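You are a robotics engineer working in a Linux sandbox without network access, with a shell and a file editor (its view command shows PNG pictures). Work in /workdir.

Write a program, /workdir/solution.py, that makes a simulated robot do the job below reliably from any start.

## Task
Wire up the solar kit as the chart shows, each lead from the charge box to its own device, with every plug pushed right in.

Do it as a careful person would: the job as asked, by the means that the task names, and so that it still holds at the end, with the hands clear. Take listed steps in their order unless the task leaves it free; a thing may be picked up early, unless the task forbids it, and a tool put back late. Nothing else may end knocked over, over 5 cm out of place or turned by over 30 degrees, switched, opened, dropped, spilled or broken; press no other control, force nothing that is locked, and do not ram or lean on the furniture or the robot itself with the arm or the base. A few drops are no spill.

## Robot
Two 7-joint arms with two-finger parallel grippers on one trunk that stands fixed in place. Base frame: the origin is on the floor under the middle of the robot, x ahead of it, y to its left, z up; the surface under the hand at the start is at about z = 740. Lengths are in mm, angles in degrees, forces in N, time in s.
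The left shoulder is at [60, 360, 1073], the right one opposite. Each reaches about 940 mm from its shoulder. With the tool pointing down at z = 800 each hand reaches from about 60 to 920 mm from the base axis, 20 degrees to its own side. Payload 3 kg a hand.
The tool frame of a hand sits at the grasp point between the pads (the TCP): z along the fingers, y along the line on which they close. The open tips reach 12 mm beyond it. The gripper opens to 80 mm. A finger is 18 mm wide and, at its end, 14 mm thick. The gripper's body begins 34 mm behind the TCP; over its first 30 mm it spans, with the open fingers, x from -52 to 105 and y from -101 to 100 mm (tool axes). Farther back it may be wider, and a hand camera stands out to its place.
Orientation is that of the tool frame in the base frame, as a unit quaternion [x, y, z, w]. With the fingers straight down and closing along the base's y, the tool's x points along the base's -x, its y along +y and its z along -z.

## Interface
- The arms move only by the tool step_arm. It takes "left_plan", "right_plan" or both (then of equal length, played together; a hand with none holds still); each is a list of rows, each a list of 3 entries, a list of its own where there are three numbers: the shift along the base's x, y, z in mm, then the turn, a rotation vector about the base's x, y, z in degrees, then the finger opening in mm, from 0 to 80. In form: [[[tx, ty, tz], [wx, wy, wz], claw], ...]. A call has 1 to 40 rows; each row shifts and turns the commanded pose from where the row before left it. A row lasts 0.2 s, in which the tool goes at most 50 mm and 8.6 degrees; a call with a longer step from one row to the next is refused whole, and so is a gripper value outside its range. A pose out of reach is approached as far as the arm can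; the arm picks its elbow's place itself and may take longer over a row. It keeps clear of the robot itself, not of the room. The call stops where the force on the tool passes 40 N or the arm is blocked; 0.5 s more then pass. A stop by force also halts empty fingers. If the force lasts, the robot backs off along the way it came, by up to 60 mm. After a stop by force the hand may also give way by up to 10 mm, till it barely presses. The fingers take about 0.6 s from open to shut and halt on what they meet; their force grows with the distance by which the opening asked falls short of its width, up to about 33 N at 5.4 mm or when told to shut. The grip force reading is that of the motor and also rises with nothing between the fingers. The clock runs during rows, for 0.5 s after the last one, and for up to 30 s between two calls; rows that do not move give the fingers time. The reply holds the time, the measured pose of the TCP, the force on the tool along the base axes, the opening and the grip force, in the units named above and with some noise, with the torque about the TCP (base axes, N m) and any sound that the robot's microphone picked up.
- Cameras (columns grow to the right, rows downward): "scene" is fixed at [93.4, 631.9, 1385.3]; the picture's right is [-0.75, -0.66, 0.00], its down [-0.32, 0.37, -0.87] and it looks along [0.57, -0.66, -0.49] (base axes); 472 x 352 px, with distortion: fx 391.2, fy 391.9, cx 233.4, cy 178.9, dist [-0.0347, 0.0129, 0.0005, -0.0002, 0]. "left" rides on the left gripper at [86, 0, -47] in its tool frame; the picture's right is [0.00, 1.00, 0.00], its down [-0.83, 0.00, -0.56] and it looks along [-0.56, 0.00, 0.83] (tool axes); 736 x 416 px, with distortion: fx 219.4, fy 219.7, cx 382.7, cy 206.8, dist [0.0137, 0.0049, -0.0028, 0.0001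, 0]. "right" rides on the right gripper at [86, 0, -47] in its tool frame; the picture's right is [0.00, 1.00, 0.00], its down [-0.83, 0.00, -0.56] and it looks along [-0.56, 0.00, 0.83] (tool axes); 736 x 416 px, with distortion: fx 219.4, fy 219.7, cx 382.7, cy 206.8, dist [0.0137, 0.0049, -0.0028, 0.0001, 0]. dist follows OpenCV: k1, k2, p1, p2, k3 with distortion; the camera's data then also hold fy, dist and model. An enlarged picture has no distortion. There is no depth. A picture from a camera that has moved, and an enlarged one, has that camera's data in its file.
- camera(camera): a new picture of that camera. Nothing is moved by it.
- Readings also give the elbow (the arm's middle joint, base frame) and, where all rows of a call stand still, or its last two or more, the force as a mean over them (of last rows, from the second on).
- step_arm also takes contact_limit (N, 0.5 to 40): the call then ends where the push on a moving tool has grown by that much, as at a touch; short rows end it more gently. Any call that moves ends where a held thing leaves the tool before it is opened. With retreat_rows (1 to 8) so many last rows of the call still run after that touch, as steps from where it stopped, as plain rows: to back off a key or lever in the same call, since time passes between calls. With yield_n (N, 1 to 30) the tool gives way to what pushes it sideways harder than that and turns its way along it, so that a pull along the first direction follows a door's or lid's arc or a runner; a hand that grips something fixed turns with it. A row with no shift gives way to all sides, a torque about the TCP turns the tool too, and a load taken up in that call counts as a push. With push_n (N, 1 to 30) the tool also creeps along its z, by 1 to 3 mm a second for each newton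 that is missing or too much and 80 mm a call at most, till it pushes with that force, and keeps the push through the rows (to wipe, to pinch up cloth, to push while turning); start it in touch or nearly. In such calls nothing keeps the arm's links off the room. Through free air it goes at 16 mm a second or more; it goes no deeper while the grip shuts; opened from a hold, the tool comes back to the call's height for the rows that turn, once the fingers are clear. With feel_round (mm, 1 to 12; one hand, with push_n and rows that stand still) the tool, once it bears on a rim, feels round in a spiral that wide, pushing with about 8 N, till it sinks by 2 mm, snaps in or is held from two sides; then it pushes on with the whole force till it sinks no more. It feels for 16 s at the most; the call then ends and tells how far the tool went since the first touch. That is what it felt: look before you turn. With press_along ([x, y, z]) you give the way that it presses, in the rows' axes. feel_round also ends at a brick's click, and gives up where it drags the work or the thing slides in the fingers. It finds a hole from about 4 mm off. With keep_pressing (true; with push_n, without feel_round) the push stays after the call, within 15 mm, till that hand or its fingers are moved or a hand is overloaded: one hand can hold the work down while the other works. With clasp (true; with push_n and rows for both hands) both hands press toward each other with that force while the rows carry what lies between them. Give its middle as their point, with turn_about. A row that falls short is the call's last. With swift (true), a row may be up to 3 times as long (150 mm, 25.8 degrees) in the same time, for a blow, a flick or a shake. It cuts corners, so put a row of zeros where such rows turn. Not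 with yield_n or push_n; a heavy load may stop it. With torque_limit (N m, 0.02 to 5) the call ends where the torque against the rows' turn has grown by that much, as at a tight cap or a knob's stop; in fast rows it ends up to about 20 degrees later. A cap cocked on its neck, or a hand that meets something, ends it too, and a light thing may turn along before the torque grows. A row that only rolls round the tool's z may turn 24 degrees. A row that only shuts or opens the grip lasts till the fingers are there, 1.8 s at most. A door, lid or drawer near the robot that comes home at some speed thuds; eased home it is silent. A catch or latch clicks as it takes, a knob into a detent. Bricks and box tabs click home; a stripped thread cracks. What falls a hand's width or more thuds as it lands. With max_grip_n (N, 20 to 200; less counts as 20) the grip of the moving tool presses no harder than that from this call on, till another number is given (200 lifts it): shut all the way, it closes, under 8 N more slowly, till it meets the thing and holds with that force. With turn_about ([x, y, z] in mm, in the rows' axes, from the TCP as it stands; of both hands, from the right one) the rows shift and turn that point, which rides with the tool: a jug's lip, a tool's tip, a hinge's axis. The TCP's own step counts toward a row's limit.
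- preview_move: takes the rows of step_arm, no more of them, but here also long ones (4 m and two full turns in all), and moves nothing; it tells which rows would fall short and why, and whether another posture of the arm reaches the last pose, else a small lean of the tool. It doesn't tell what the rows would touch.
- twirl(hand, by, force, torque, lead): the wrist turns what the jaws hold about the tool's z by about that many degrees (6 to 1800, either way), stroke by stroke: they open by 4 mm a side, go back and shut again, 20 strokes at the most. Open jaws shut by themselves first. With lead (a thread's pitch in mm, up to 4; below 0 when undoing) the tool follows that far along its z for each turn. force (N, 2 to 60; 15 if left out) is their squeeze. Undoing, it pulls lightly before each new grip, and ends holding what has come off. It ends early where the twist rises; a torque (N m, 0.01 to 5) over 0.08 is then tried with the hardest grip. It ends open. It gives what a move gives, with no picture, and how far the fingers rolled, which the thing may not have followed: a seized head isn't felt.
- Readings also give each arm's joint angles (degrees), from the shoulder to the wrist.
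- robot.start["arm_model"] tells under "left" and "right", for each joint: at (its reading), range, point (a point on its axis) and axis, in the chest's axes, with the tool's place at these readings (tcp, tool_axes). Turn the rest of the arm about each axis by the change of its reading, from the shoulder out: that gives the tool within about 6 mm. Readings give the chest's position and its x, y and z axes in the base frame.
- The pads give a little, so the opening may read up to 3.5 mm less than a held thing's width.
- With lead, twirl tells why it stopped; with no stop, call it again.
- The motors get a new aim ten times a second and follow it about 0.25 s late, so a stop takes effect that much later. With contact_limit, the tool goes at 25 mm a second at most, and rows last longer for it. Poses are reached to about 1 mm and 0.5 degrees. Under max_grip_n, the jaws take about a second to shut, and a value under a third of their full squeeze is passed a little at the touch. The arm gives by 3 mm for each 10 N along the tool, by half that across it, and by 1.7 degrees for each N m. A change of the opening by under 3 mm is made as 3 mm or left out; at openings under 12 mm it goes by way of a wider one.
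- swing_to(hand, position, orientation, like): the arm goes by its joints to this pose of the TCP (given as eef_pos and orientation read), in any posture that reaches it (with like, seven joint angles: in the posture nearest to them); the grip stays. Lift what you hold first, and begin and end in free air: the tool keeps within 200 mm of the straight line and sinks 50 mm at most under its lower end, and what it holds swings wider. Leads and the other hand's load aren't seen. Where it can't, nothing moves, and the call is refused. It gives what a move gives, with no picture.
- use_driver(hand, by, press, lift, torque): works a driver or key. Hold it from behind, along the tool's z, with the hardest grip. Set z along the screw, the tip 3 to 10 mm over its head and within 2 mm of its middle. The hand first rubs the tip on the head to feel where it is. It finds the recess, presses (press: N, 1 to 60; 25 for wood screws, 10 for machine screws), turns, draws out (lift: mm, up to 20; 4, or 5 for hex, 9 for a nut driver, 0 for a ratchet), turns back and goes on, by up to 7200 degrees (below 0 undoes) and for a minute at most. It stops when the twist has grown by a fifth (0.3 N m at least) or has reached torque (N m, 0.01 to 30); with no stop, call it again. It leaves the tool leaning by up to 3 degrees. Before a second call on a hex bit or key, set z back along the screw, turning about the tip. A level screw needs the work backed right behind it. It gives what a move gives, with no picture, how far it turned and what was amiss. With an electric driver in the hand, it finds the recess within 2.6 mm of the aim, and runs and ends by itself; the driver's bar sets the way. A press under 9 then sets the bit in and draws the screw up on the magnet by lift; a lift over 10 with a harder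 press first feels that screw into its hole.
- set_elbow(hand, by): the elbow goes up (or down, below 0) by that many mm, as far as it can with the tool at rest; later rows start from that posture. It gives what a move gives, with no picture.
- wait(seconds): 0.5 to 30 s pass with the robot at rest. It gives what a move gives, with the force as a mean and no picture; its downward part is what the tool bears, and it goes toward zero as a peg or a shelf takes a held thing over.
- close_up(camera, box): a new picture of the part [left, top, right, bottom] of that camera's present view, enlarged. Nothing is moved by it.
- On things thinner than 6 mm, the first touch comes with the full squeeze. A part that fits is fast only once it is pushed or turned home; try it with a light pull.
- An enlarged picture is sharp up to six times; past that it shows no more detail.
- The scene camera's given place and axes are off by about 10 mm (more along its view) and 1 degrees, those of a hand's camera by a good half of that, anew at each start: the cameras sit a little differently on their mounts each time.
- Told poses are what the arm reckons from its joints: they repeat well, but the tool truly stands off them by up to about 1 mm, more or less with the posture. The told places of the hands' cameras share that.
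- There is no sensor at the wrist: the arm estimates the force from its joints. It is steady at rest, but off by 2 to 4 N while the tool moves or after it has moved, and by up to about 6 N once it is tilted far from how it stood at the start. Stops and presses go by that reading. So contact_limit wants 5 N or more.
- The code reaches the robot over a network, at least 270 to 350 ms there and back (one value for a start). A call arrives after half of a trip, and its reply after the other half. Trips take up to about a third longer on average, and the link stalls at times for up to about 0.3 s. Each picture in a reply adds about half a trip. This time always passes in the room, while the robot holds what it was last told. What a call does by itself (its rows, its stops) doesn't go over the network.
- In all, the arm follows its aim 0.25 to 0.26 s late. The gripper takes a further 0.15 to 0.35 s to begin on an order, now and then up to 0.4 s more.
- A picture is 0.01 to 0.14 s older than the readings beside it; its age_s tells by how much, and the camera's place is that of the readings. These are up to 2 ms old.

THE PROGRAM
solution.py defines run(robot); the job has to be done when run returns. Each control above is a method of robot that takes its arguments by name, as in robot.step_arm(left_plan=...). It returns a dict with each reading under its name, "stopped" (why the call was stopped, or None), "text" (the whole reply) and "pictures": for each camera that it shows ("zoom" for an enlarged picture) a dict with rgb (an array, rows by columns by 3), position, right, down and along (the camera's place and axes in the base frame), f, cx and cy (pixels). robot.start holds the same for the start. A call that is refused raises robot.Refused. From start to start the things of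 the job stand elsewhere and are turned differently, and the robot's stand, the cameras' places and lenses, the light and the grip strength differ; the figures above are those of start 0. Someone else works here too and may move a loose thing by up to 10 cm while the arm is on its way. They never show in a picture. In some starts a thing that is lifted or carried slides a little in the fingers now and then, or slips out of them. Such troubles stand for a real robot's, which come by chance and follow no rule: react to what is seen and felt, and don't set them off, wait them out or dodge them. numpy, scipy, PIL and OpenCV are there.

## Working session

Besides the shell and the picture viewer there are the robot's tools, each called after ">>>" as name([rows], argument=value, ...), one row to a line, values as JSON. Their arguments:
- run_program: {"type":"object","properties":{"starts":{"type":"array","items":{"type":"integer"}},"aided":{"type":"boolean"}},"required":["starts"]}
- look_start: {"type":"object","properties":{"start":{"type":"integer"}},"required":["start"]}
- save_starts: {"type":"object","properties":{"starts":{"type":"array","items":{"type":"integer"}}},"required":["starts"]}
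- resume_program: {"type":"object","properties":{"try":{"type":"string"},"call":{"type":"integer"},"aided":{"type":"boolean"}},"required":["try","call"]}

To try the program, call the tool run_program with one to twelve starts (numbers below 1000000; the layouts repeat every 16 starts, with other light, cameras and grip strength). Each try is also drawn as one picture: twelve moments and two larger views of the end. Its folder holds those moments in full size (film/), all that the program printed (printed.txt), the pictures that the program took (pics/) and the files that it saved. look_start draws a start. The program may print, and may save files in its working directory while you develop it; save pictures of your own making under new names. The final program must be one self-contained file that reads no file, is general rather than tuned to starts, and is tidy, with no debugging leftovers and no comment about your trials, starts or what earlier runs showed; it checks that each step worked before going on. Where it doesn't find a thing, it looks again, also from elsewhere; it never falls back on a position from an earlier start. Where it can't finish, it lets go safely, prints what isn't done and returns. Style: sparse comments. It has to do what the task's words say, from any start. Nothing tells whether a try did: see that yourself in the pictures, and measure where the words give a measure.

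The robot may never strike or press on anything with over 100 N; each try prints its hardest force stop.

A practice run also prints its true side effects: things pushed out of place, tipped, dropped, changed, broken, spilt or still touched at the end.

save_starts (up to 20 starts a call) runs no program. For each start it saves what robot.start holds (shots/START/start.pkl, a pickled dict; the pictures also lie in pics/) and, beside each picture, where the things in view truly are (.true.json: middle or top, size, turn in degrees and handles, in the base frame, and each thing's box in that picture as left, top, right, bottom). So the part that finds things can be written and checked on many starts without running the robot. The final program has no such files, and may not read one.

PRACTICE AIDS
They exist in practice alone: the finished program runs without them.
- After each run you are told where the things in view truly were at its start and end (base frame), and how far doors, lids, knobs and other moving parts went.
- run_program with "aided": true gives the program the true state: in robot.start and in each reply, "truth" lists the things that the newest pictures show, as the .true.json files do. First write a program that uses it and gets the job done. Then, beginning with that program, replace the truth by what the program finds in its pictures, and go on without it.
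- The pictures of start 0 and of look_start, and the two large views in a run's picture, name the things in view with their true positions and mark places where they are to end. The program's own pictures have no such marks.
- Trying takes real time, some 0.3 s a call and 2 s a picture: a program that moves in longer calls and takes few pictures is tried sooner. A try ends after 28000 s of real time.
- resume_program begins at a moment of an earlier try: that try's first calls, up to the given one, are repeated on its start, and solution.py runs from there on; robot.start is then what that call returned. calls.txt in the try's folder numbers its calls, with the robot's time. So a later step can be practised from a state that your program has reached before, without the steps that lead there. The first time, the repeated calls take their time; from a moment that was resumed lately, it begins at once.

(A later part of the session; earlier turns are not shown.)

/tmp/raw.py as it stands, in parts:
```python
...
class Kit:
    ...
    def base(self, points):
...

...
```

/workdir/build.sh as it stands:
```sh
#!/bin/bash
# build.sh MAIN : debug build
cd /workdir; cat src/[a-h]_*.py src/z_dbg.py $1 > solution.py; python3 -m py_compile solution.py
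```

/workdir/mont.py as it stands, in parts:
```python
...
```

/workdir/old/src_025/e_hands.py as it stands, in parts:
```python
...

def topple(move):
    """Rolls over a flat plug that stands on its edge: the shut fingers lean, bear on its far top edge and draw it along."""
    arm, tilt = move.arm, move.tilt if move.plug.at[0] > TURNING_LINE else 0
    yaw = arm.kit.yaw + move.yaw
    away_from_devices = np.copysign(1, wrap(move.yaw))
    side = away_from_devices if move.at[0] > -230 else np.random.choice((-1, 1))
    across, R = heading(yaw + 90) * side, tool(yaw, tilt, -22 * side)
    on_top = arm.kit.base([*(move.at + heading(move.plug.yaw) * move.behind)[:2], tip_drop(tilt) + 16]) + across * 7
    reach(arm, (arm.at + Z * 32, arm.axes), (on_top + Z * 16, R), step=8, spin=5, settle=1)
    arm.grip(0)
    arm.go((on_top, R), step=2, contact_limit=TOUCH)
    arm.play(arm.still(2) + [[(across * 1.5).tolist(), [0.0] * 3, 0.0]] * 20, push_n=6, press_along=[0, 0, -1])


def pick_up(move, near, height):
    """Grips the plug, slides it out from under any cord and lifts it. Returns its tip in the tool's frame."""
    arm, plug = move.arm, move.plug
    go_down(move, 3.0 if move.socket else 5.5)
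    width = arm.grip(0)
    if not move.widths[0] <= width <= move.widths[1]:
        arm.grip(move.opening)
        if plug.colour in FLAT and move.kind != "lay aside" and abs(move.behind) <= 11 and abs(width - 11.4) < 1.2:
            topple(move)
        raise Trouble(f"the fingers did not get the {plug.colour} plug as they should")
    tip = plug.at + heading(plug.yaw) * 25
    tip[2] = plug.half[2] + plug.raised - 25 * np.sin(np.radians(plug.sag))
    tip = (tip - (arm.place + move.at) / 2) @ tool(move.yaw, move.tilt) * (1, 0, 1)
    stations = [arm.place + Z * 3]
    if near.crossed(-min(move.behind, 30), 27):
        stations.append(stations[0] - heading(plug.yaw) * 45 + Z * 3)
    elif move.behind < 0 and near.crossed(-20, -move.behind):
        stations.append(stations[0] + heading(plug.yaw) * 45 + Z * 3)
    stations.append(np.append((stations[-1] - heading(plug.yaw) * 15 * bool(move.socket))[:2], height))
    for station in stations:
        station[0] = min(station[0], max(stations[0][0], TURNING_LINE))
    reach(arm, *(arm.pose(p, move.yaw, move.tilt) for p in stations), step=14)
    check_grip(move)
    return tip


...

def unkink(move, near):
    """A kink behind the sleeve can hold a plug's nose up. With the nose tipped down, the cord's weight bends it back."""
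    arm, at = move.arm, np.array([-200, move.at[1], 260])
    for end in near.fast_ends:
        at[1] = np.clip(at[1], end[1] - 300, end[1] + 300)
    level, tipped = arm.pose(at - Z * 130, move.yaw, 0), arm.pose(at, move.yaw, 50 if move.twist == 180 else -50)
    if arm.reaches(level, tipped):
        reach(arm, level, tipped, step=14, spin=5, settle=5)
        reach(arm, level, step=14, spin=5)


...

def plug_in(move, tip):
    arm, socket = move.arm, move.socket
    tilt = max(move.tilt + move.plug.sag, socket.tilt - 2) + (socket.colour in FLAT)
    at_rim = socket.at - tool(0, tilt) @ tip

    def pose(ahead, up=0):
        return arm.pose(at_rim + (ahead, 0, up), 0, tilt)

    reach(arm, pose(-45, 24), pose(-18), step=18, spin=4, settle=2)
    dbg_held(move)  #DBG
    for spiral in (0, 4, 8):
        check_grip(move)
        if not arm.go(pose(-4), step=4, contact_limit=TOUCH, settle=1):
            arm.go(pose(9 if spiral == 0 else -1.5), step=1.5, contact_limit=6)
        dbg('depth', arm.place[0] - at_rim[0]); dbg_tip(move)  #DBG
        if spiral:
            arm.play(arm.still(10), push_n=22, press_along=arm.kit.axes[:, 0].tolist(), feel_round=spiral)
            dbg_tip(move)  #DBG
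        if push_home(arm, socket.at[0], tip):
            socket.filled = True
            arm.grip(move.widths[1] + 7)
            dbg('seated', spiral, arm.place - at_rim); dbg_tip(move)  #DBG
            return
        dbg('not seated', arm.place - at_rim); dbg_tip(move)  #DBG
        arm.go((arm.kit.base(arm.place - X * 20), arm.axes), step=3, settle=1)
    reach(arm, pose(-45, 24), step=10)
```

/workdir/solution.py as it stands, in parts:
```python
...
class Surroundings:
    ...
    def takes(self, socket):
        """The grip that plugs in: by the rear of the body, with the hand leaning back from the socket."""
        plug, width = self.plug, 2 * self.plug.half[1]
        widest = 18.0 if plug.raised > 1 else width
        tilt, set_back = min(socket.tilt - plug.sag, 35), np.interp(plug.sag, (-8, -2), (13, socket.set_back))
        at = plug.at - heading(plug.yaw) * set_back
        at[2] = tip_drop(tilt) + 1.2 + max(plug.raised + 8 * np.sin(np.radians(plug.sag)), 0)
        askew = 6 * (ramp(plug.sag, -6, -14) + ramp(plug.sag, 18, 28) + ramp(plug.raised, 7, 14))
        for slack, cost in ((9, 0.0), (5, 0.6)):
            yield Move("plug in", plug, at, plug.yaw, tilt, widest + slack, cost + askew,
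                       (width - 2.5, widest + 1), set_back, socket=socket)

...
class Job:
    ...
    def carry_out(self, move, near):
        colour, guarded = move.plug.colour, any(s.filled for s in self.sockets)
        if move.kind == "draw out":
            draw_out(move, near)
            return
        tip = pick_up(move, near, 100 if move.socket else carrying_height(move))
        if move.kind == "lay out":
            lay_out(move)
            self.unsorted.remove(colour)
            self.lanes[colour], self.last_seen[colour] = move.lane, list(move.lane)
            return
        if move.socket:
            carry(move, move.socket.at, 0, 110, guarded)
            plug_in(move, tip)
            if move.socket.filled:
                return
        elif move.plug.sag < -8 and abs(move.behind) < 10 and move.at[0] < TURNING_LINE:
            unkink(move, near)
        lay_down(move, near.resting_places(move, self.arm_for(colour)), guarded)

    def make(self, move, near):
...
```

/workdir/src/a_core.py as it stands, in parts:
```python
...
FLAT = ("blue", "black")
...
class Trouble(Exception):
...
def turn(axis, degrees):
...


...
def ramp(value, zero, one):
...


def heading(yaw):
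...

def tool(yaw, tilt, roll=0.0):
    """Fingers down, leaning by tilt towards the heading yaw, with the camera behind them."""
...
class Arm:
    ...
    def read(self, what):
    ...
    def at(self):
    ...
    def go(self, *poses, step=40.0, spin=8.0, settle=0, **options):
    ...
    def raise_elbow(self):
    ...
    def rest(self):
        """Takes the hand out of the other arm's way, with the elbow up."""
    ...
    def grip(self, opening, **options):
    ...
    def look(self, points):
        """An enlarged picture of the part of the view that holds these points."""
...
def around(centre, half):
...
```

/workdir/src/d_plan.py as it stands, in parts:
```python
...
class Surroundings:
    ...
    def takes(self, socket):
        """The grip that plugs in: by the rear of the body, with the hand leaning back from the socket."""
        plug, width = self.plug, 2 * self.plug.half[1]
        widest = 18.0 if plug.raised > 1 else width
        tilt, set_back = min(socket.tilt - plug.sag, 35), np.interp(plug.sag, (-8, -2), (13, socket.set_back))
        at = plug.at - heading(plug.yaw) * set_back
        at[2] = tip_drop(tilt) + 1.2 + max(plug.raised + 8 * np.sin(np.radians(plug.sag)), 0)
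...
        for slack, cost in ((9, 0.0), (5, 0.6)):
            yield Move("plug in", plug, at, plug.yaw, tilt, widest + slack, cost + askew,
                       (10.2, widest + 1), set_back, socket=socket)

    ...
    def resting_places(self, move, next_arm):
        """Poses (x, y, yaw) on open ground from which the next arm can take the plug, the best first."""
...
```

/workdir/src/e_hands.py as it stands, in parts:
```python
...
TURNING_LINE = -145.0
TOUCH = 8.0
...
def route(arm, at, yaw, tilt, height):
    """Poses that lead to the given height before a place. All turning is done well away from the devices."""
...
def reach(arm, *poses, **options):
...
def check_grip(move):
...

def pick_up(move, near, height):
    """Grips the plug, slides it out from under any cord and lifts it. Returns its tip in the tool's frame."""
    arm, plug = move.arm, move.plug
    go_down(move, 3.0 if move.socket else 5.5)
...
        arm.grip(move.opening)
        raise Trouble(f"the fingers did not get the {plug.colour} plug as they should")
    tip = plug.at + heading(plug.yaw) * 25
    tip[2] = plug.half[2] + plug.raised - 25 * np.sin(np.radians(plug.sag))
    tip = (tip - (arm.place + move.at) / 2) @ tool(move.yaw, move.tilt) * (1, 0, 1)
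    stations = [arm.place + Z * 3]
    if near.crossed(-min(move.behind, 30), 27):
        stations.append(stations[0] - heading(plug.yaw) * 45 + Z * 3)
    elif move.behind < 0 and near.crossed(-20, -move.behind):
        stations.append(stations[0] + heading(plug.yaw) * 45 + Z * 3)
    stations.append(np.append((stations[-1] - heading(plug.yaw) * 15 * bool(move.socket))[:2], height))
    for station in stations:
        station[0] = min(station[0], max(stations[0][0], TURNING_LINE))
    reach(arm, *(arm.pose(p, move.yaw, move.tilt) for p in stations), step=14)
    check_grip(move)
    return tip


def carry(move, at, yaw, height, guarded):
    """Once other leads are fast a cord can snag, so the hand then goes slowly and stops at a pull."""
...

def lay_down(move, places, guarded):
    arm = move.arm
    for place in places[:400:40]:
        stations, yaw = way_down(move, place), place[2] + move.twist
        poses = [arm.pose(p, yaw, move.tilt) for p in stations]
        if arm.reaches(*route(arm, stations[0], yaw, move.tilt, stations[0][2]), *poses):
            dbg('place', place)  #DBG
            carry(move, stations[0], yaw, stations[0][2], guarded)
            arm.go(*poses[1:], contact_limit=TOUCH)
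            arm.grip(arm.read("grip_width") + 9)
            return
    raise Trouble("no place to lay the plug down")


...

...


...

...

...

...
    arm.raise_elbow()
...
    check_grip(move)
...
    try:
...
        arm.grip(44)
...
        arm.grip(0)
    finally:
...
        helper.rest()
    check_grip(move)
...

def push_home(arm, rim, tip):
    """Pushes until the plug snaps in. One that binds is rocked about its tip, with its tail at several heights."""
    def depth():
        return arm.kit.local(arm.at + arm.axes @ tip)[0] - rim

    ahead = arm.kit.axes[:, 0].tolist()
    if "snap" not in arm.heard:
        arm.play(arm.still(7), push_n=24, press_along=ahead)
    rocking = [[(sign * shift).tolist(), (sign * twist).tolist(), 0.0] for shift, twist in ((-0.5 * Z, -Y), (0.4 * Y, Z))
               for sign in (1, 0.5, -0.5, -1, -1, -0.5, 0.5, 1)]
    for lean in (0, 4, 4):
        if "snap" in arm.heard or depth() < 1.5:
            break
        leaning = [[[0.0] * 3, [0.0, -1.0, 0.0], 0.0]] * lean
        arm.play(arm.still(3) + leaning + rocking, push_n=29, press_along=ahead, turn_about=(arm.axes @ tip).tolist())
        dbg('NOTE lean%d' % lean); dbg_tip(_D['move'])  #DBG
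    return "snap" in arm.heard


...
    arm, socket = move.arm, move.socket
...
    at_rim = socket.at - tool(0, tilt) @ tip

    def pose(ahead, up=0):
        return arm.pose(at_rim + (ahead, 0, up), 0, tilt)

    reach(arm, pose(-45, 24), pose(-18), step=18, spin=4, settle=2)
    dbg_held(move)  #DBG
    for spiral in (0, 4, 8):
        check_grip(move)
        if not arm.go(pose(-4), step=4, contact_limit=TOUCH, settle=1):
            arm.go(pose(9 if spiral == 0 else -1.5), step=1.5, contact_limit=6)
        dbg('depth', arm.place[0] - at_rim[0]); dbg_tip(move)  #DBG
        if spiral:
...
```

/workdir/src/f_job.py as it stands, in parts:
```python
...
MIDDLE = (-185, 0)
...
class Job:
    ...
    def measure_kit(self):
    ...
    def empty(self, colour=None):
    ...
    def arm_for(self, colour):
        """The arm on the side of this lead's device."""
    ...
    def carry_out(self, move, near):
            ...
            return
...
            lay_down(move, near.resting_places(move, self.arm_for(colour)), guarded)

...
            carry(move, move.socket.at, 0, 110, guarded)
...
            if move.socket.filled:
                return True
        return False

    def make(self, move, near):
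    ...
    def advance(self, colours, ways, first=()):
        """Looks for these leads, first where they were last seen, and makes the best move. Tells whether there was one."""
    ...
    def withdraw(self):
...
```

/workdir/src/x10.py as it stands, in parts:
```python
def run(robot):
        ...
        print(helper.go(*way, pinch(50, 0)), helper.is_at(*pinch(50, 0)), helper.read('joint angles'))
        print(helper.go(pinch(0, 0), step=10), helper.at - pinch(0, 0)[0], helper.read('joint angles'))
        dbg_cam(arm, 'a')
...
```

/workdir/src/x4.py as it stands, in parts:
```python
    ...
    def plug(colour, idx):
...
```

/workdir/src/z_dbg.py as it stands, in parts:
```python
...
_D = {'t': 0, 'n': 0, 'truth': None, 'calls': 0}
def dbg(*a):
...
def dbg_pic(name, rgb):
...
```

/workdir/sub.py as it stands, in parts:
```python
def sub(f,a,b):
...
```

```bash
cd /workdir && cat sub.py && python3 - <<'E'
from sub import sub
import re
s=open('src/e_hands.py').read()
a=s.index('def topple(move):'); b=s.index('def pick_up(')
s=s[:a]+s[b:]
a=s.index('def unkink('); b=s.index('def lay_down(')
s=s[:a]+s[b:]
open('src/e_hands.py','w').write(s)
sub('E','''    width = arm.grip(0)
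    if not move.widths[0] <= width <= move.widths[1]:
        arm.grip(move.opening)
        if plug.colour in FLAT and move.kind != "lay aside" and abs(move.behind) <= 11 and abs(width - 11.4) < 1.2:
            topple(move)
''','''    if not move.widths[0] <= arm.grip(0) <= move.widths[1]:
        arm.grip(move.opening)
''')
sub('E','''def push_home(arm, rim, tip):''','''def on_edge(move):
    return move.plug.colour in FLAT and move.arm.read("grip_width") < 15.5


def regrip(move, helper, tip, tilt, y):
    """The other hand pinches the metal tip and sets the plug flat and straight, and the first hand takes it anew."""
    arm, yaw, point = move.arm, -90 * move.arm.side, np.array([-220.0, y, 170.0])
    place, axes = arm.kit.base(point), turn(Z, arm.kit.yaw + yaw) @ turn(Y, -31)
    new_tip = np.array([25 + move.socket.set_back, 0, -9.5]) @ tool(0, move.socket.tilt)

    def hold(tip, tilt):
        return place - axes @ tool(0, tilt) @ tip, axes @ tool(0, tilt)

    def pinch(gap, roll):
        return place + axes[:, 0] * (5.5 + gap), axes @ tool(180, 90, -roll * helper.side)

    reach(arm, *route(arm, point, yaw, 0, point[2]), step=18, spin=6, contact_limit=TOUCH + 4)
    arm.raise_elbow()
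    reach(arm, hold(tip, tilt), step=18, spin=6, settle=2)
    check_grip(move)
    roll, way = 0 if on_edge(move) else 90, route(helper, point + heading(yaw) * 130, -yaw, 0, 250)
    helper.opening = 30.0
    try:
        reach(helper, *way, pinch(40, roll), settle=1)
        reach(helper, pinch(0, roll), step=5, contact_limit=TOUCH + 2, settle=2)
        dbg_regrip(move, helper, 'near')  #DBG
        if helper.grip(0) < 1.5:
            raise Trouble(f"the {helper.name} hand did not get the plug's tip")
        arm.grip(44)
        helper.go(pinch(0, 90), settle=1)
        arm.go(hold(new_tip, move.socket.tilt), step=3, spin=3, settle=2)
        dbg_regrip(move, helper, 'rolled')  #DBG
        arm.grip(0)
    finally:
        helper.grip(30)
        helper.go((helper.at - helper.axes[:, 2] * 40, helper.axes), way[-1])
        helper.rest()
    check_grip(move)
    if on_edge(move):
        raise Trouble("the plug is still on its edge")
    reach(arm, arm.pose(point, yaw, 18), step=18, spin=6)
    return new_tip, move.socket.tilt


def push_home(arm, rim, tip):''')
sub('E','''def plug_in(move, tip):
    arm, socket = move.arm, move.socket
    tilt = max(move.tilt + move.plug.sag, socket.tilt - 2) + (socket.colour in FLAT)
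''','''def plug_in(move, tip, tilt):
    arm, socket = move.arm, move.socket
    tilt = max(tilt, socket.tilt - 2) + (socket.colour in FLAT)
''')
sub('D','''(width - 2.5, widest + 1), set_back''','''(10.2, widest + 1), set_back''')
sub('D','''askew = 6 * (ramp(plug.sag, -6, -14) + ramp(plug.sag, 18, 28) + ramp(plug.raised, 7, 14))''','''askew = 2 * ramp(plug.sag, -6, -14) + 6 * (ramp(plug.sag, 18, 28) + ramp(plug.raised, 7, 14))''')
sub('F','''        if move.socket:
            carry(move, move.socket.at, 0, 110, guarded)
            plug_in(move, tip)
            if move.socket.filled:
                return
        elif move.plug.sag < -8 and abs(move.behind) < 10 and move.at[0] < TURNING_LINE:
            unkink(move, near)
        lay_down(move, near.resting_places(move, self.arm_for(colour)), guarded)
''','''        if not (move.socket and self.connect(move, tip, guarded)):
            lay_down(move, near.resting_places(move, self.arm_for(colour)), guarded)

    def connect(self, move, tip, guarded):
        """Plugs in what is held. A plug that sits badly in the fingers, or will not go in, is gripped anew."""
        helper, tilt = self.arms[move.arm is self.arms[0]], move.tilt + move.plug.sag
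        for again in (False, True):
            dbg_force(self, move, helper, tip, tilt); tip, tilt = _D.pop('grip', (tip, tilt))  #DBG
            if again or on_edge(move) or tilt < move.socket.tilt - 3:
                dbg('NOTE REGRIP', 'edge' if on_edge(move) else 'again' if again else 'askew')  #DBG
                tip, tilt = regrip(move, helper, tip, tilt, 80 * self.arm_for(move.plug.colour).side)
            carry(move, move.socket.at, 0, 110, guarded)
            plug_in(move, tip, tilt)
            if move.socket.filled:
                return True
        return False
''')
E
cat >> src/z_dbg.py <<'E'
def dbg_regrip(move, helper, name):
    a = move.arm
    v = a.look(around(a.at, (26, 26, 26))); w = helper.look(around(helper.at + helper.axes[:, 2] * 15, (24, 24, 24)))
    dbg_pic('regrip_' + name + '_' + move.plug.colour, np.hstack([cv2.resize(u.rgb, (368, 208), interpolation=cv2.INTER_AREA) for u in (v, w)]))
def dbg_force(job, move, helper, tip, tilt): pass
E
grep -n "scene\|^ *[0-9]*.*122[0-9]" runs/025_start120/calls.txt | head -5; head -5 runs/025_start120/calls.txt; awk '{print}' runs/025_start120/calls.txt | grep -n "96[0-9]\.\|97[0-9]\." | head -20; grep -n "^9[5-8][0-9] " runs/025_start120/dbg.txt | cut -c1-120
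```

```text
def sub(f,a,b):
    f={'A':'a_core','B':'b_kit','C':'c_sight','D':'d_plan','E':'e_hands','F':'f_job','Z':'z_dbg'}.get(f,f); f=f'/workdir/src/{f}.py'
    s=open(f).read(); assert a in s,(f,a); open(f,'w').write(s.replace(a,b))
531:531 1221.3 s step_arm
532:532 1221.7 s close_up
533:533 1223.9 s step_arm
534:534 1224.2 s close_up
535:535 1225.8 s preview_move
1 3.6 s step_arm
2 5.5 s step_arm
3 5.8 s close_up
4 8.0 s step_arm
5 8.4 s close_up
412:412 960.6 s set_elbow
413:413 962.7 s step_arm
414:414 963.0 s close_up
415:415 966.0 s step_arm
416:416 966.3 s close_up
417:417 969.3 s step_arm
418:418 969.6 s close_up
419:419 974.7 s step_arm
420:420 975.0 s close_up
421:421 977.4 s step_arm
422:422 977.7 s close_up
839:839 1961.3 s step_arm
840:840 1961.7 s close_up
841:841 1963.9 s step_arm
842:842 1964.3 s close_up
843:843 1966.5 s step_arm
844:844 1966.8 s close_up
845:845 1967.9 s preview_move
846:846 1971.7 s step_arm
847:847 1973.7 s step_arm
339:951   mv l [-394.9   28.6  179.5] y-0 t1.1 w 80.1 F [-2  0  1] q [ 51  -2   3 147  -1  34  55] 
340:951 SCENE 27 at -335,0 found 7 of 12 cpu 58 red(-374 96 7|-73) yel(-409 81 7|-93) whi(-255 81 9|-100) gre(-418 -60 9
341:959   mv l [-321.2  580.8  314.4] y-0 t0.2 w 80.1 F [-1  0  2] q [ 17 -37 -43 147 -27  64  -7] 
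342:961   mv l [-320.6  580.7  314.3] y-0 t0.2 w 80.1 F [0 0 1] q [ -8 -29 -20 148 -11  59 -20] left hand out of reach, 
343:963   mv r [-123.1 -656.8  267.7] y-0 t-25.3 w 80.1 F [3 2 0] q [-18  33 -14  80  -5  90 -29] 
344:966   mv r [-207.3 -399.2  272.6] y-0 t-11.9 w 80.1 F [3 1 0] q [ -4  -5  -4 131  -2  65  -7] 
345:969   mv r [-318.2 -575.3  278.4] y0 t-1.5 w 80.1 F [3 1 1] q [-16 -19 -19 146  -9  54 -29] 
346:969 SCENE 28 at -186,-540 found 2 of 12 cpu 60 gre(-331 -606 7|-116) blu(-271 -593 6|-78)
347:975   mv r [-206.1 -264.5  175.5] y-0 t-23.8 w 80.1 F [4 2 1] q [  4  11   4 127   3  66   6] 
348:977   mv r [-264.   -74.   184.6] y-0 t-11.0 w 80.1 F [3 1 0] q [ 17   5  15 135   6  50  27] 
349:980   mv r [-340.2 -204.6  191.3] y0 t-0.2 w 80.1 F [2 1 0] q [ 13 -22  10 165   6  37  17] 
350:980 SCENE 29 at -268,-179 found 3 of 12 cpu 61 blu(-330 -66 6|87) bla(-249 -61 7|25) bla(-268 -179 7|-47)
351:980 MOVE plug in black right [-256.   -64.4   17.2] yaw 25 tilt 28 open 27 behind 8 cost 1.5 charge box
352:985   mv r [-255.6  -64.6  115.1] y25 t18.1 w 27.3 F [ 1  0 -1] q [ 21  12   6 148 -43   3  44] 
353:989   mv r [-256.1  -64.8   40.8] y25 t27.2 w 27.3 F [0 0 0] q [ -46   61   65  141 -124   45   87] 
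```

```bash
cd /workdir; python3 - <<'E'
from sub import sub
sub('E','if helper.grip(0) < 1.5:','if not 2 < helper.grip(0) < 8:')
E
cat > mk11.py <<'E'
s=open('src/e_hands.py').read()
f=s[s.index('def regrip('):s.index('def push_home(')]
f=f.replace('def regrip(','def set_on_edge(').replace('helper.go(pinch(0, 90)','helper.go(pinch(0, 0)').replace('    if on_edge(move):\n        raise','    if not on_edge(move):\n        raise').replace('0, -9.5]','0, -7]')
open('src/x11.py','w').write(f+'''
def dbg_force(job, move, helper, tip, tilt):
    if getattr(move, 'forced', 0): return
    move.forced = 1
    y = 80 * job.arm_for(move.plug.colour).side
    dbg('NOTE FORCED')
    _D['grip'] = (set_on_edge if move.plug.colour in FLAT else regrip)(move, helper, tip, tilt, y)
def run(robot):
    job = Job(robot)
    job.measure_kit()
    job.unsorted = ['yellow', 'blue']
    while job.advance(job.unsorted, job.ways_to_lay_out, [MIDDLE]):
        pass
    for c in ('blue', 'yellow'):
        for i in range(4):
            if job.empty(c):
                job.advance([c], job.ways_to_plug_in)
    job.withdraw()
    print([(s.colour, s.owner) for s in job.sockets if s.filled])
''')
E
python3 mk11.py; ./build.sh src/x11.py; python3 brief.py '020_start*' s | cut -c1-100
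```

```text
020_start80 Ogre Oyel Oblu #4 L bla l(-167,112|-114)b-28 c9 >-181,96,0 Obla #6 D whi r(-55,-80|0) c1

020_start81 Oyel Ogre #3 L bla r(-196,-8|10)b-28 c7 >-181,-12,60 Obla #5 D red r(-50,143|0) c9 Ored 

020_start82 Oyel Ogre Obla Ored Oblu !!334s something lies under the fingers #6 L blu r(-175,-55|82)

020_start85 Ogre Oblu Obla #4 L yel r(-222,-189|83)b0 c7 >-277,-132,0 Oyel #6 D red l(-58,51|0) c10 

020_start88 Oyel Ogre Ored Obla Oblu Owhi STRAY green #8 L gre r(-270,-10|88)b-28 c6 >-193,-36,60 Og

020_start91 Oyel Ogre Oblu Obla #5 D whi r(-58,-121|0) c7 Owhi #7 D red l(-72,71|0) c7 Ored @-190,54

020_start92 Oyel Ogre Obla Owhi #5 D red l(-73,149|0) c8 Ored #7 L yel r(-175,-40|97)b0 c11 >-253,-4

020_start94 Oyel Oblu Ogre Obla #5 D whi r(-81,-72|0) c8 #6 D red r(-55,120|0) c9 Ored #8 L whi r(-1

020_start95 Oyel Ogre Oblu #4 D red r(-51,144|0) c10 Ored #6 L bla r(-100,-68|66)b-28 c12 !!360s the

020_start98 Oyel Ogre Obla Ored Oblu Owhi @-190,540 #8 P whi l(-207,605|85) c2 lam lean0 OK0 #10 L w

020_start104 Oyel Ogre Ored Obla Oblu Owhi @-190,540 Pwhi Pwhi Pblu Pblu #16 P bla l(-337,-257|-88) 

020_start111 Ogre Oyel Oblu #4 D red r(-52,170|0) c10 Ored Obla !!364s something lies under the fing
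```

>>> run_program(starts=[83,86,91,90], aided=true)

```text
start 83: the program ran to its end; ended at 668 s after 274 calls; force stops 0; side effects: none; picture: runs/028_start83/film.png
truly, at the start (base frame, mm): yellow lead middle [385.0, -255.0, 743.0]; yellow plug middle [447.0, -112.0, 747.0], turned -30.0 degrees; yellow plug middle [476.0, -129.0, 747.0], turned -30.0 degrees; red lead middle [653.0, 233.0, 742.0]; red plug middle [649.0, 82.0, 747.0], turned 173.0 degrees; red plug middle [682.0, 78.0, 747.0], turned 173.0 degrees; white lead middle [681.0, -181.0, 742.0]; white plug middle [648.0, -33.0, 747.0], turned 13.0 degrees; white plug middle [681.0, -25.0, 747.0], turned 13.0 degrees; green lead middle [505.0, 109.0, 743.0]; green plug middle [465.0, -42.0, 747.0], turned 172.0 degrees; green plug middle [499.0, -47.0, 747.0], turned 172.0 degrees; black lead middle [573.0, 270.0, 742.0]; black plug middle [541.0, 117.0, 746.0], turned 175.0 degrees; black plug middle [575.0, 114.0, 746.0], turned 175.0 degrees; blue lead middle [616.0, -279.0, 742.0]
truly, at the end (base frame, mm): yellow lead middle [586.0, 208.0, 760.0]; yellow plug middle [705.0, 380.0, 792.0], turned -90.0 degrees; yellow plug middle [705.0, 30.0, 792.0], turned -90.0 degrees; red lead middle [653.0, 233.0, 742.0]; red plug middle [649.0, 82.0, 747.0], turned 173.0 degrees; red plug middle [682.0, 78.0, 747.0], turned 173.0 degrees; white lead middle [681.0, -181.0, 742.0]; white plug middle [648.0, -33.0, 747.0], turned 13.0 degrees; white plug middle [681.0, -25.0, 747.0], turned 13.0 degrees; green lead middle [505.0, 109.0, 743.0]; green plug middle [465.0, -42.0, 747.0], turned 172.0 degrees; green plug middle [499.0, -47.0, 747.0], turned 172.0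 degrees; black lead middle [573.0, 270.0, 742.0]; black plug middle [541.0, 117.0, 746.0], turned 175.0 degrees; black plug middle [575.0, 114.0, 746.0], turned 175.0 degrees; blue lead middle [591.0, -272.0, 758.0]
[('yellow', 'charge box'), ('yellow', 'panel'), ('blue', 'charge box'), ('blue', 'fan')]

start 86: the program ran to its end; ended at 722 s after 298 calls; force stops 0; side effects: none; picture: runs/028_start86/film.png
truly, at the start (base frame, mm): yellow lead middle [505.0, -307.0, 743.0]; yellow plug middle [541.0, -156.0, 747.0], turned -20.0 degrees; yellow plug middle [573.0, -168.0, 747.0], turned -20.0 degrees; red lead middle [654.0, 269.0, 743.0]; red plug middle [679.0, 117.0, 747.0], turned -167.0 degrees; red plug middle [713.0, 123.0, 747.0], turned -167.0 degrees; white lead middle [699.0, -264.0, 743.0]; white plug middle [661.0, -113.0, 747.0], turned 8.0 degrees; white plug middle [695.0, -109.0, 747.0], turned 8.0 degrees; green lead middle [517.0, 275.0, 743.0]; green plug middle [524.0, 120.0, 747.0], turned -171.0 degrees; green plug middle [557.0, 125.0, 747.0], turned -171.0 degrees; black lead middle [600.0, 280.0, 743.0]; black plug middle [603.0, 124.0, 746.0], turned -175.0 degrees; black plug middle [636.0, 131.0, 746.0], turned -173.0 degrees; blue lead middle [635.0, -156.0, 742.0]
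truly, at the end (base frame, mm): yellow lead middle [635.0, 258.0, 760.0]; yellow plug middle [755.0, 430.0, 792.0], turned -90.0 degrees; yellow plug middle [755.0, 80.0, 792.0], turned -91.0 degrees; red lead middle [654.0, 269.0, 743.0]; red plug middle [679.0, 117.0, 747.0], turned -167.0 degrees; red plug middle [713.0, 123.0, 747.0], turned -167.0 degrees; white lead middle [699.0, -264.0, 743.0]; white plug middle [661.0, -113.0, 747.0], turned 8.0 degrees; white plug middle [695.0, -109.0, 747.0], turned 8.0 degrees; green lead middle [517.0, 275.0, 743.0]; green plug middle [524.0, 120.0, 747.0], turned -171.0 degrees; green plug middle [557.0, 125.0, 747.0], turned -171.0 degrees; black lead middle [600.0, 280.0, 743.0]; black plug middle [603.0, 124.0, 746.0], turned -175.0 degrees; black plug middle [636.0, 131.0, 746.0], turned -173.0 degrees; blue lead middle [647.0, -207.0, 759.0]
[('yellow', 'charge box'), ('yellow', 'panel'), ('blue', 'charge box'), ('blue', 'fan')]

start 91: the program ran to its end; ended at 677 s after 276 calls; force stops 0; side effects: none; picture: runs/028_start91/film.png
truly, at the start (base frame, mm): yellow lead middle [544.0, -189.0, 743.0]; yellow plug middle [525.0, -34.0, 747.0], turned 0.0 degrees; yellow plug middle [559.0, -34.0, 747.0], turned 0.0 degrees; red lead middle [707.0, 237.0, 743.0]; red plug middle [683.0, 83.0, 747.0], turned 177.0 degrees; red plug middle [717.0, 81.0, 747.0], turned 177.0 degrees; white lead middle [720.0, -246.0, 743.0]; white plug middle [698.0, -92.0, 747.0], turned 1.0 degrees; white plug middle [733.0, -90.0, 747.0], turned 2.0 degrees; green lead middle [602.0, 292.0, 744.0]; green plug middle [524.0, 156.0, 747.0], turned 161.0 degrees; green plug middle [556.0, 144.0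, 747.0], turned 164.0 degrees; black lead middle [593.0, 299.0, 743.0]; black plug middle [617.0, 146.0, 746.0], turned -168.0 degrees; black plug middle [651.0, 155.0, 746.0], turned -168.0 degrees; blue lead middle [652.0, -93.0, 742.0]
truly, at the end (base frame, mm): yellow lead middle [634.0, 258.0, 763.0]; yellow plug middle [755.0, 430.0, 792.0], turned -90.0 degrees; yellow plug middle [755.0, 80.0, 793.0], turned -90.0 degrees; red lead middle [707.0, 237.0, 743.0]; red plug middle [683.0, 83.0, 747.0], turned 177.0 degrees; red plug middle [717.0, 81.0, 747.0], turned 177.0 degrees; white lead middle [717.0, -246.0, 743.0]; white plug middle [696.0, -93.0, 747.0], turned -7.0 degrees; white plug middle [733.0, -90.0, 747.0], turned 2.0 degrees; green lead middle [602.0, 292.0, 744.0]; green plug middle [524.0, 156.0, 747.0], turned 161.0 degrees; green plug middle [556.0, 144.0, 747.0], turned 164.0 degrees; black lead middle [593.0, 299.0, 743.0]; black plug middle [617.0, 146.0, 746.0], turned -168.0 degrees; black plug middle [651.0, 155.0, 746.0], turned -168.0 degrees; blue lead middle [641.0, -221.0, 757.0]
[('yellow', 'charge box'), ('yellow', 'panel'), ('blue', 'charge box'), ('blue', 'fan')]

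start 90: the program ran to its end; ended at 789 s after 318 calls; force stops 0; side effects: none; picture: runs/028_start90/film.png
truly, at the start (base frame, mm): yellow lead middle [556.0, -222.0, 743.0]; yellow plug middle [479.0, -86.0, 747.0], turned 23.0 degrees; yellow plug middle [511.0, -73.0, 747.0], turned 23.0 degrees; red lead middle [663.0, 280.0, 742.0]; red plug middle [654.0, 132.0, 747.0], turned 166.0 degrees; red plug middle [687.0, 124.0, 747.0], turned 166.0 degrees; white lead middle [665.0, -219.0, 743.0]; white plug middle [638.0, -66.0, 747.0], turned 3.0 degrees; white plug middle [672.0, -64.0, 747.0], turned 3.0 degrees; green lead middle [430.0, 190.0, 743.0]; green plug middle [458.0, 37.0, 747.0], turned -164.0 degrees; green plug middle [490.0, 46.0, 747.0], turned -164.0 degrees; black lead middle [560.0, 311.0, 742.0]; black plug middle [569.0, 156.0, 746.0], turned -170.0 degrees; black plug middle [603.0, 161.0, 746.0], turned -170.0 degrees; blue lead middle [597.0, -98.0, 742.0]
truly, at the end (base frame, mm): yellow lead middle [586.0, 308.0, 760.0]; yellow plug middle [705.0, 480.0, 792.0], turned -90.0 degrees; yellow plug middle [705.0, 130.0, 792.0], turned -90.0 degrees; red lead middle [663.0, 280.0, 742.0]; red plug middle [654.0, 132.0, 747.0], turned 166.0 degrees; red plug middle [687.0, 124.0, 747.0], turned 166.0 degrees; white lead middle [665.0, -219.0, 743.0]; white plug middle [638.0, -66.0, 747.0], turned 3.0 degrees; white plug middle [672.0, -64.0, 747.0], turned 3.0 degrees; green lead middle [431.0, 190.0, 743.0]; green plug middle [458.0, 37.0, 747.0], turned -164.0 degrees; green plug middle [490.0, 46.0, 747.0], turned -164.0 degrees; black lead middle [560.0, 311.0, 742.0]; black plug middle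 [569.0, 156.0, 746.0], turned -170.0 degrees; black plug middle [603.0, 161.0, 746.0], turned -170.0 degrees; blue lead middle [605.0, -171.0, 756.0]
[('yellow', 'charge box'), ('yellow', 'panel'), ('blue', 'charge box'), ('blue', 'fan')]
```

```bash
cd /workdir; python3 brief.py '028_*'; grep -h "mv.* w [0-7]\.[0-9] " runs/028*/dbg.txt | sed 's/.* w \([0-9.]*\) F \(\[[^]]*\]\).*/\1\2/' | tr -s ' ' | tr '\n' ' ' | cut -c1-1500; python3 mont.py v/m.png 2 1 $(ls runs/028_start90/*regrip*.jpg | head -12)
```

```text
028_start83 #1 O yel l(-287,-106|240)b28 c2 #2 O blu r(-159,-134|108)b28 c4 #3 P blu r(-340,-601|-78) c0 fan FORCED REGRIP edge OK0 #9 P blu r(-397,-83|115) c0 cha FORCED REGRIP edge lean0 OK0 #15 P yel l(-342,626|74) c2 pan FORCED OK0 #19 P yel l(-404,93|-114) c0 cha FORCED OK0  

028_start86 #1 O yel l(-229,-176|250)b0 c3 #2 O blu r(-118,-66|114)b28 c5 #3 L blu r(-368,-599|-48)b0 c4 >-331,-599,-75 #4 P blu r(-337,-590|-57) c0 fan FORCED REGRIP edge lean0 lean4 lean4 no OK4 #10 P blu r(-405,-88|142) c0 cha FORCED REGRIP edge OK0 #16 P yel l(-342,626|75) c5 pan FORCED OK0 #20 P yel l(-409,95|-116) c0 cha FORCED OK0  

028_start90 #1 O yel l(-241,-156|294)b0 c3 #2 O blu r(-132,-40|102)b28 c5 #3 L blu r(-343,-608|-70)b0 c4 >-319,-635,-90 #4 P blu r(-321,-625|-86) c0 fan FORCED REGRIP edge OK0 #10 P blu r(-421,-111|120) c0 cha FORCED REGRIP edge lean0 OK0 #16 P yel l(-341,626|74) c2 pan FORCED lean0 OK0 #20 L yel l(-396,109|-109)b28 c5 >-340,97,-120 #21 P yel l(-336,106|-120) c6 cha FORCED OK0  

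028_start91 #1 O yel l(-244,-55|271)b0 c2 #2 O blu r(-184,-4|113)b28 c4 #3 P blu r(-339,-595|-73) c1 fan FORCED REGRIP edge OK0 #9 P blu r(-398,-82|115) c0 cha FORCED REGRIP edge lean0 OK0 #15 P yel l(-341,626|74) c2 pan FORCED OK0 #19 P yel l(-404,93|-114) c0 cha FORCED OK0  

5.7[1 0 1] 5.7[-1 0 -1] 5.7[ 0 -1 1] 5.7[-1 -1 -1] 5.7[ 0 -1 -1] 5.7[ 0 -1 1] 5.7[0 0 0] 5.5[0 0 1] 5.5[0 0 0] 5.5[0 0 0] 5.5[-1 0 0] 5.5[ 1 0 -1] 5.5[ 0 1 -1] 5.5[0 1 0] 3.4[1 0 4] 3.4[-1 -1 0] 3.4[-2 0 0] 3.4[0 2 1] 3.4[1 1 1] 3.4[0 0 0] 3.4[ 1 1 -1] 3.4[ 2 2 -1] 4.2[ 3 -2 -2] 3.9[ 3 -1 -2] 4.2[ 4 -3 -1] 4.2[ 4 -3 -1] 5.4[-1 0 -1] 5.3[-1 0 -2] 5.3[ 0 -2 -1] 5.3[-1 -1 -3] 5.3[0 1 0] 5.3[-1 -2 -1] 5.3[-1 -1 0] 3.2[1 2 1] 3.2[ 1 1 -1] 3.2[-1 1 1] 3.2[3 2 2] 3.2[2 2 2] 3.2[2 1 2] 3.2[0 1 1] 3.2[1 1 2] 4.3[-2 1 1] 4.1[-1 1 0] 3.9[0 2 2] 3.9[-1 2 -2] 5.3[1 0 1] 5.3[ 0 0 -1] 5.3[ 1 0 -1] 5.3[ 0 -1 -1] 5.3[ 0 0 -1] 5.3[ 0 -1 0] 5.3[0 0 0] 3.5[1 0 0] 3.5[ 0 0 -1] 3.3[0 0 0] 3.3[ 0 0 -2] 3.3[-1 0 0] 3.3[-1 0 0] 3.3[-2 -1 -1] 3.3[ 2 0 -1] 4.0[0 0 1] 4.0[0 1 1] 5.5[ 0 -1 2] 5.5[ 0 -1 0] 5.5[0 0 0] 5.5[0 0 3] 4.0[0 0 0] 4.0[0 0 0] 4.5[-1 0 0] 4.5[-1 0 -1] 4.5[-2 0 -1] 4.5[-1 -1 -1] 4.5[ 0 2 -1] 4.5[0 1 0] 4.5[-2 0 0] 3.4[-3 -2 3] 3.4[-2 -1 2] 3.4[-2 -2 2] 3.4[-3 -1 2] 3.4[-2 -1 1] 3.4[-2 -2 3] 3.4[-4 0 2] 3.4[-3 -1 1] 3.9[-2 -1 3] 3.9[-2 -1 2] 3.9[-1 -3 1] 3.9[-1 -1 1] 
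```

View /workdir/v/m.png

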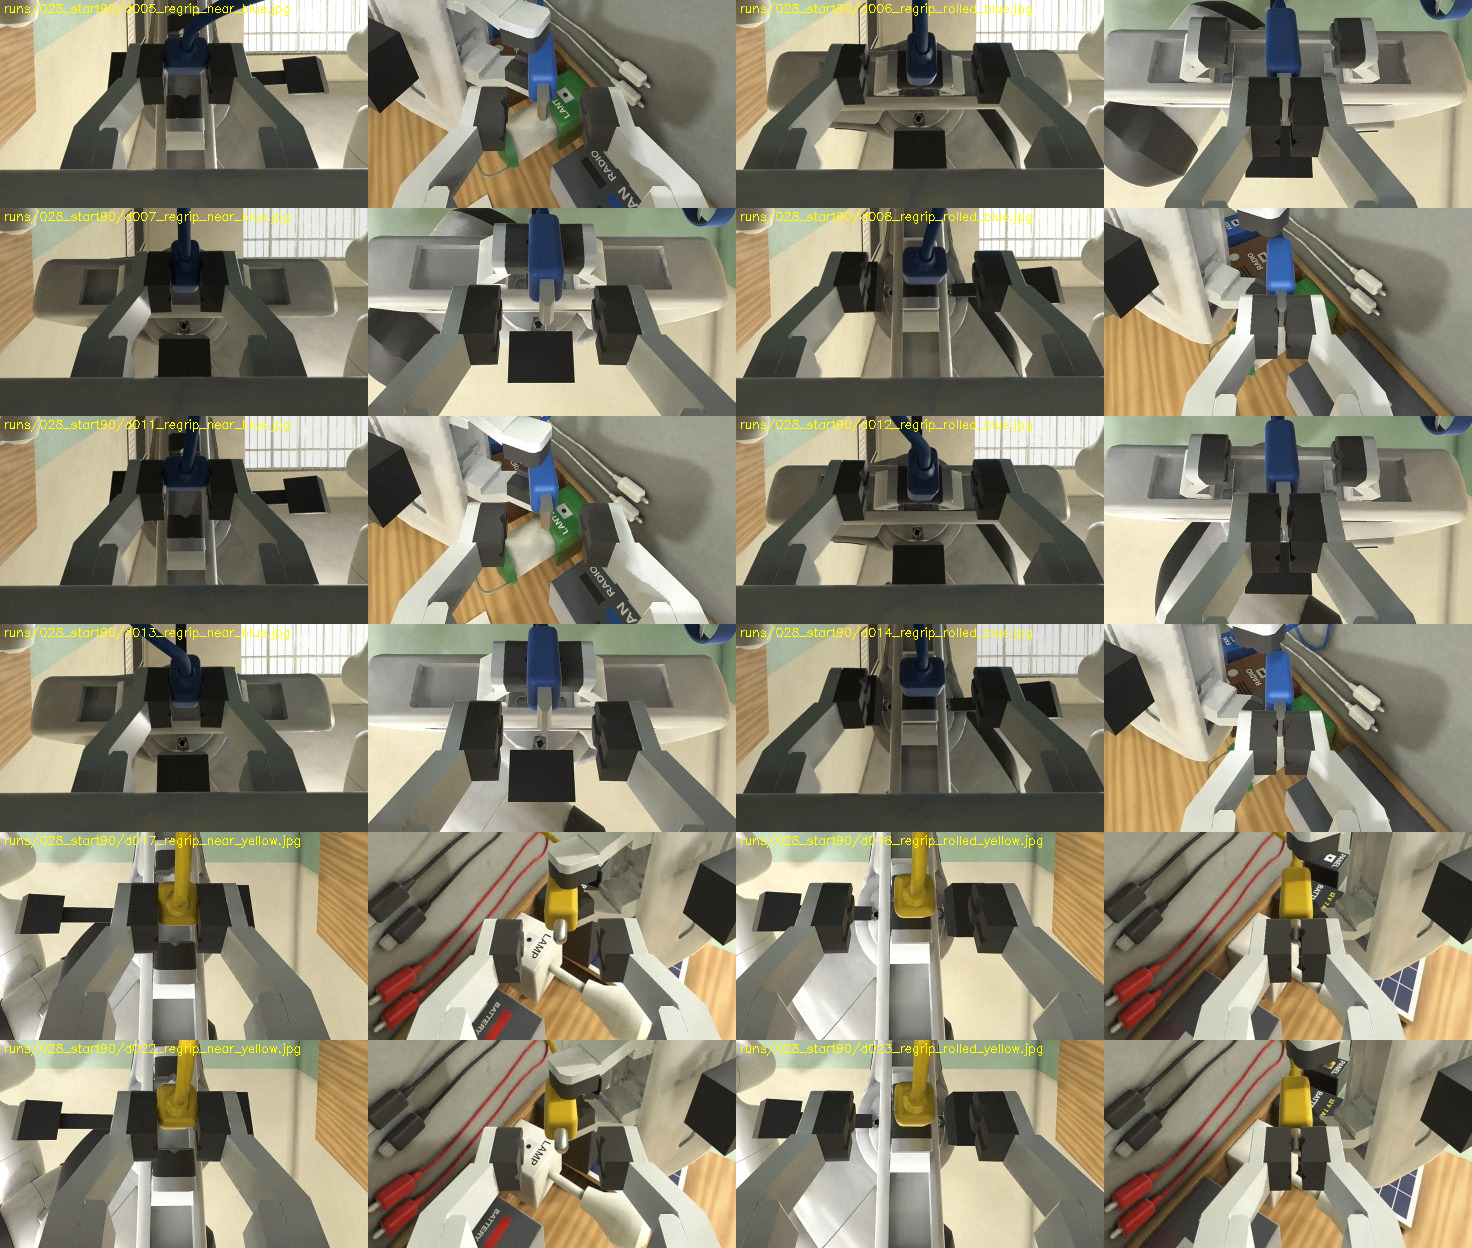

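```bash
cd /workdir && python3 mont.py v/m.png 2 0.7 $(ls runs/025_start120/pics/*.png | sort -t/ -k4 -n | tail -9 | sed -n '2p;4p;6p;9p'); ls runs/025_start120/pics/*.png | sort -t/ -k4 -n | tail -9; python3 - <<'E'
import cv2
im=cv2.imread('/workdir/runs/025_start120/film.png'); print(im.shape)
m=cv2.imread('/workdir/v/m.png')
h=im.shape[0]; e=im[int(h*0.55):]; e=cv2.resize(e,None,fx=m.shape[1]/e.shape[1],fy=m.shape[1]/e.shape[1],interpolation=cv2.INTER_AREA)
import numpy as np
cv2.imwrite('/workdir/v/m.png',np.vstack([m,e[:,:m.shape[1]]]))
E
```

```text
runs/025_start120/pics/1161_zoom.png
runs/025_start120/pics/1163_zoom.png
runs/025_start120/pics/1165_zoom.png
runs/025_start120/pics/1177_zoom.png
runs/025_start120/pics/1179_zoom.png
runs/025_start120/pics/1181_zoom.png
runs/025_start120/pics/1183_zoom.png
runs/025_start120/pics/1185_zoom.png
runs/025_start120/pics/1187_zoom.png
(1000, 1280, 3)
```

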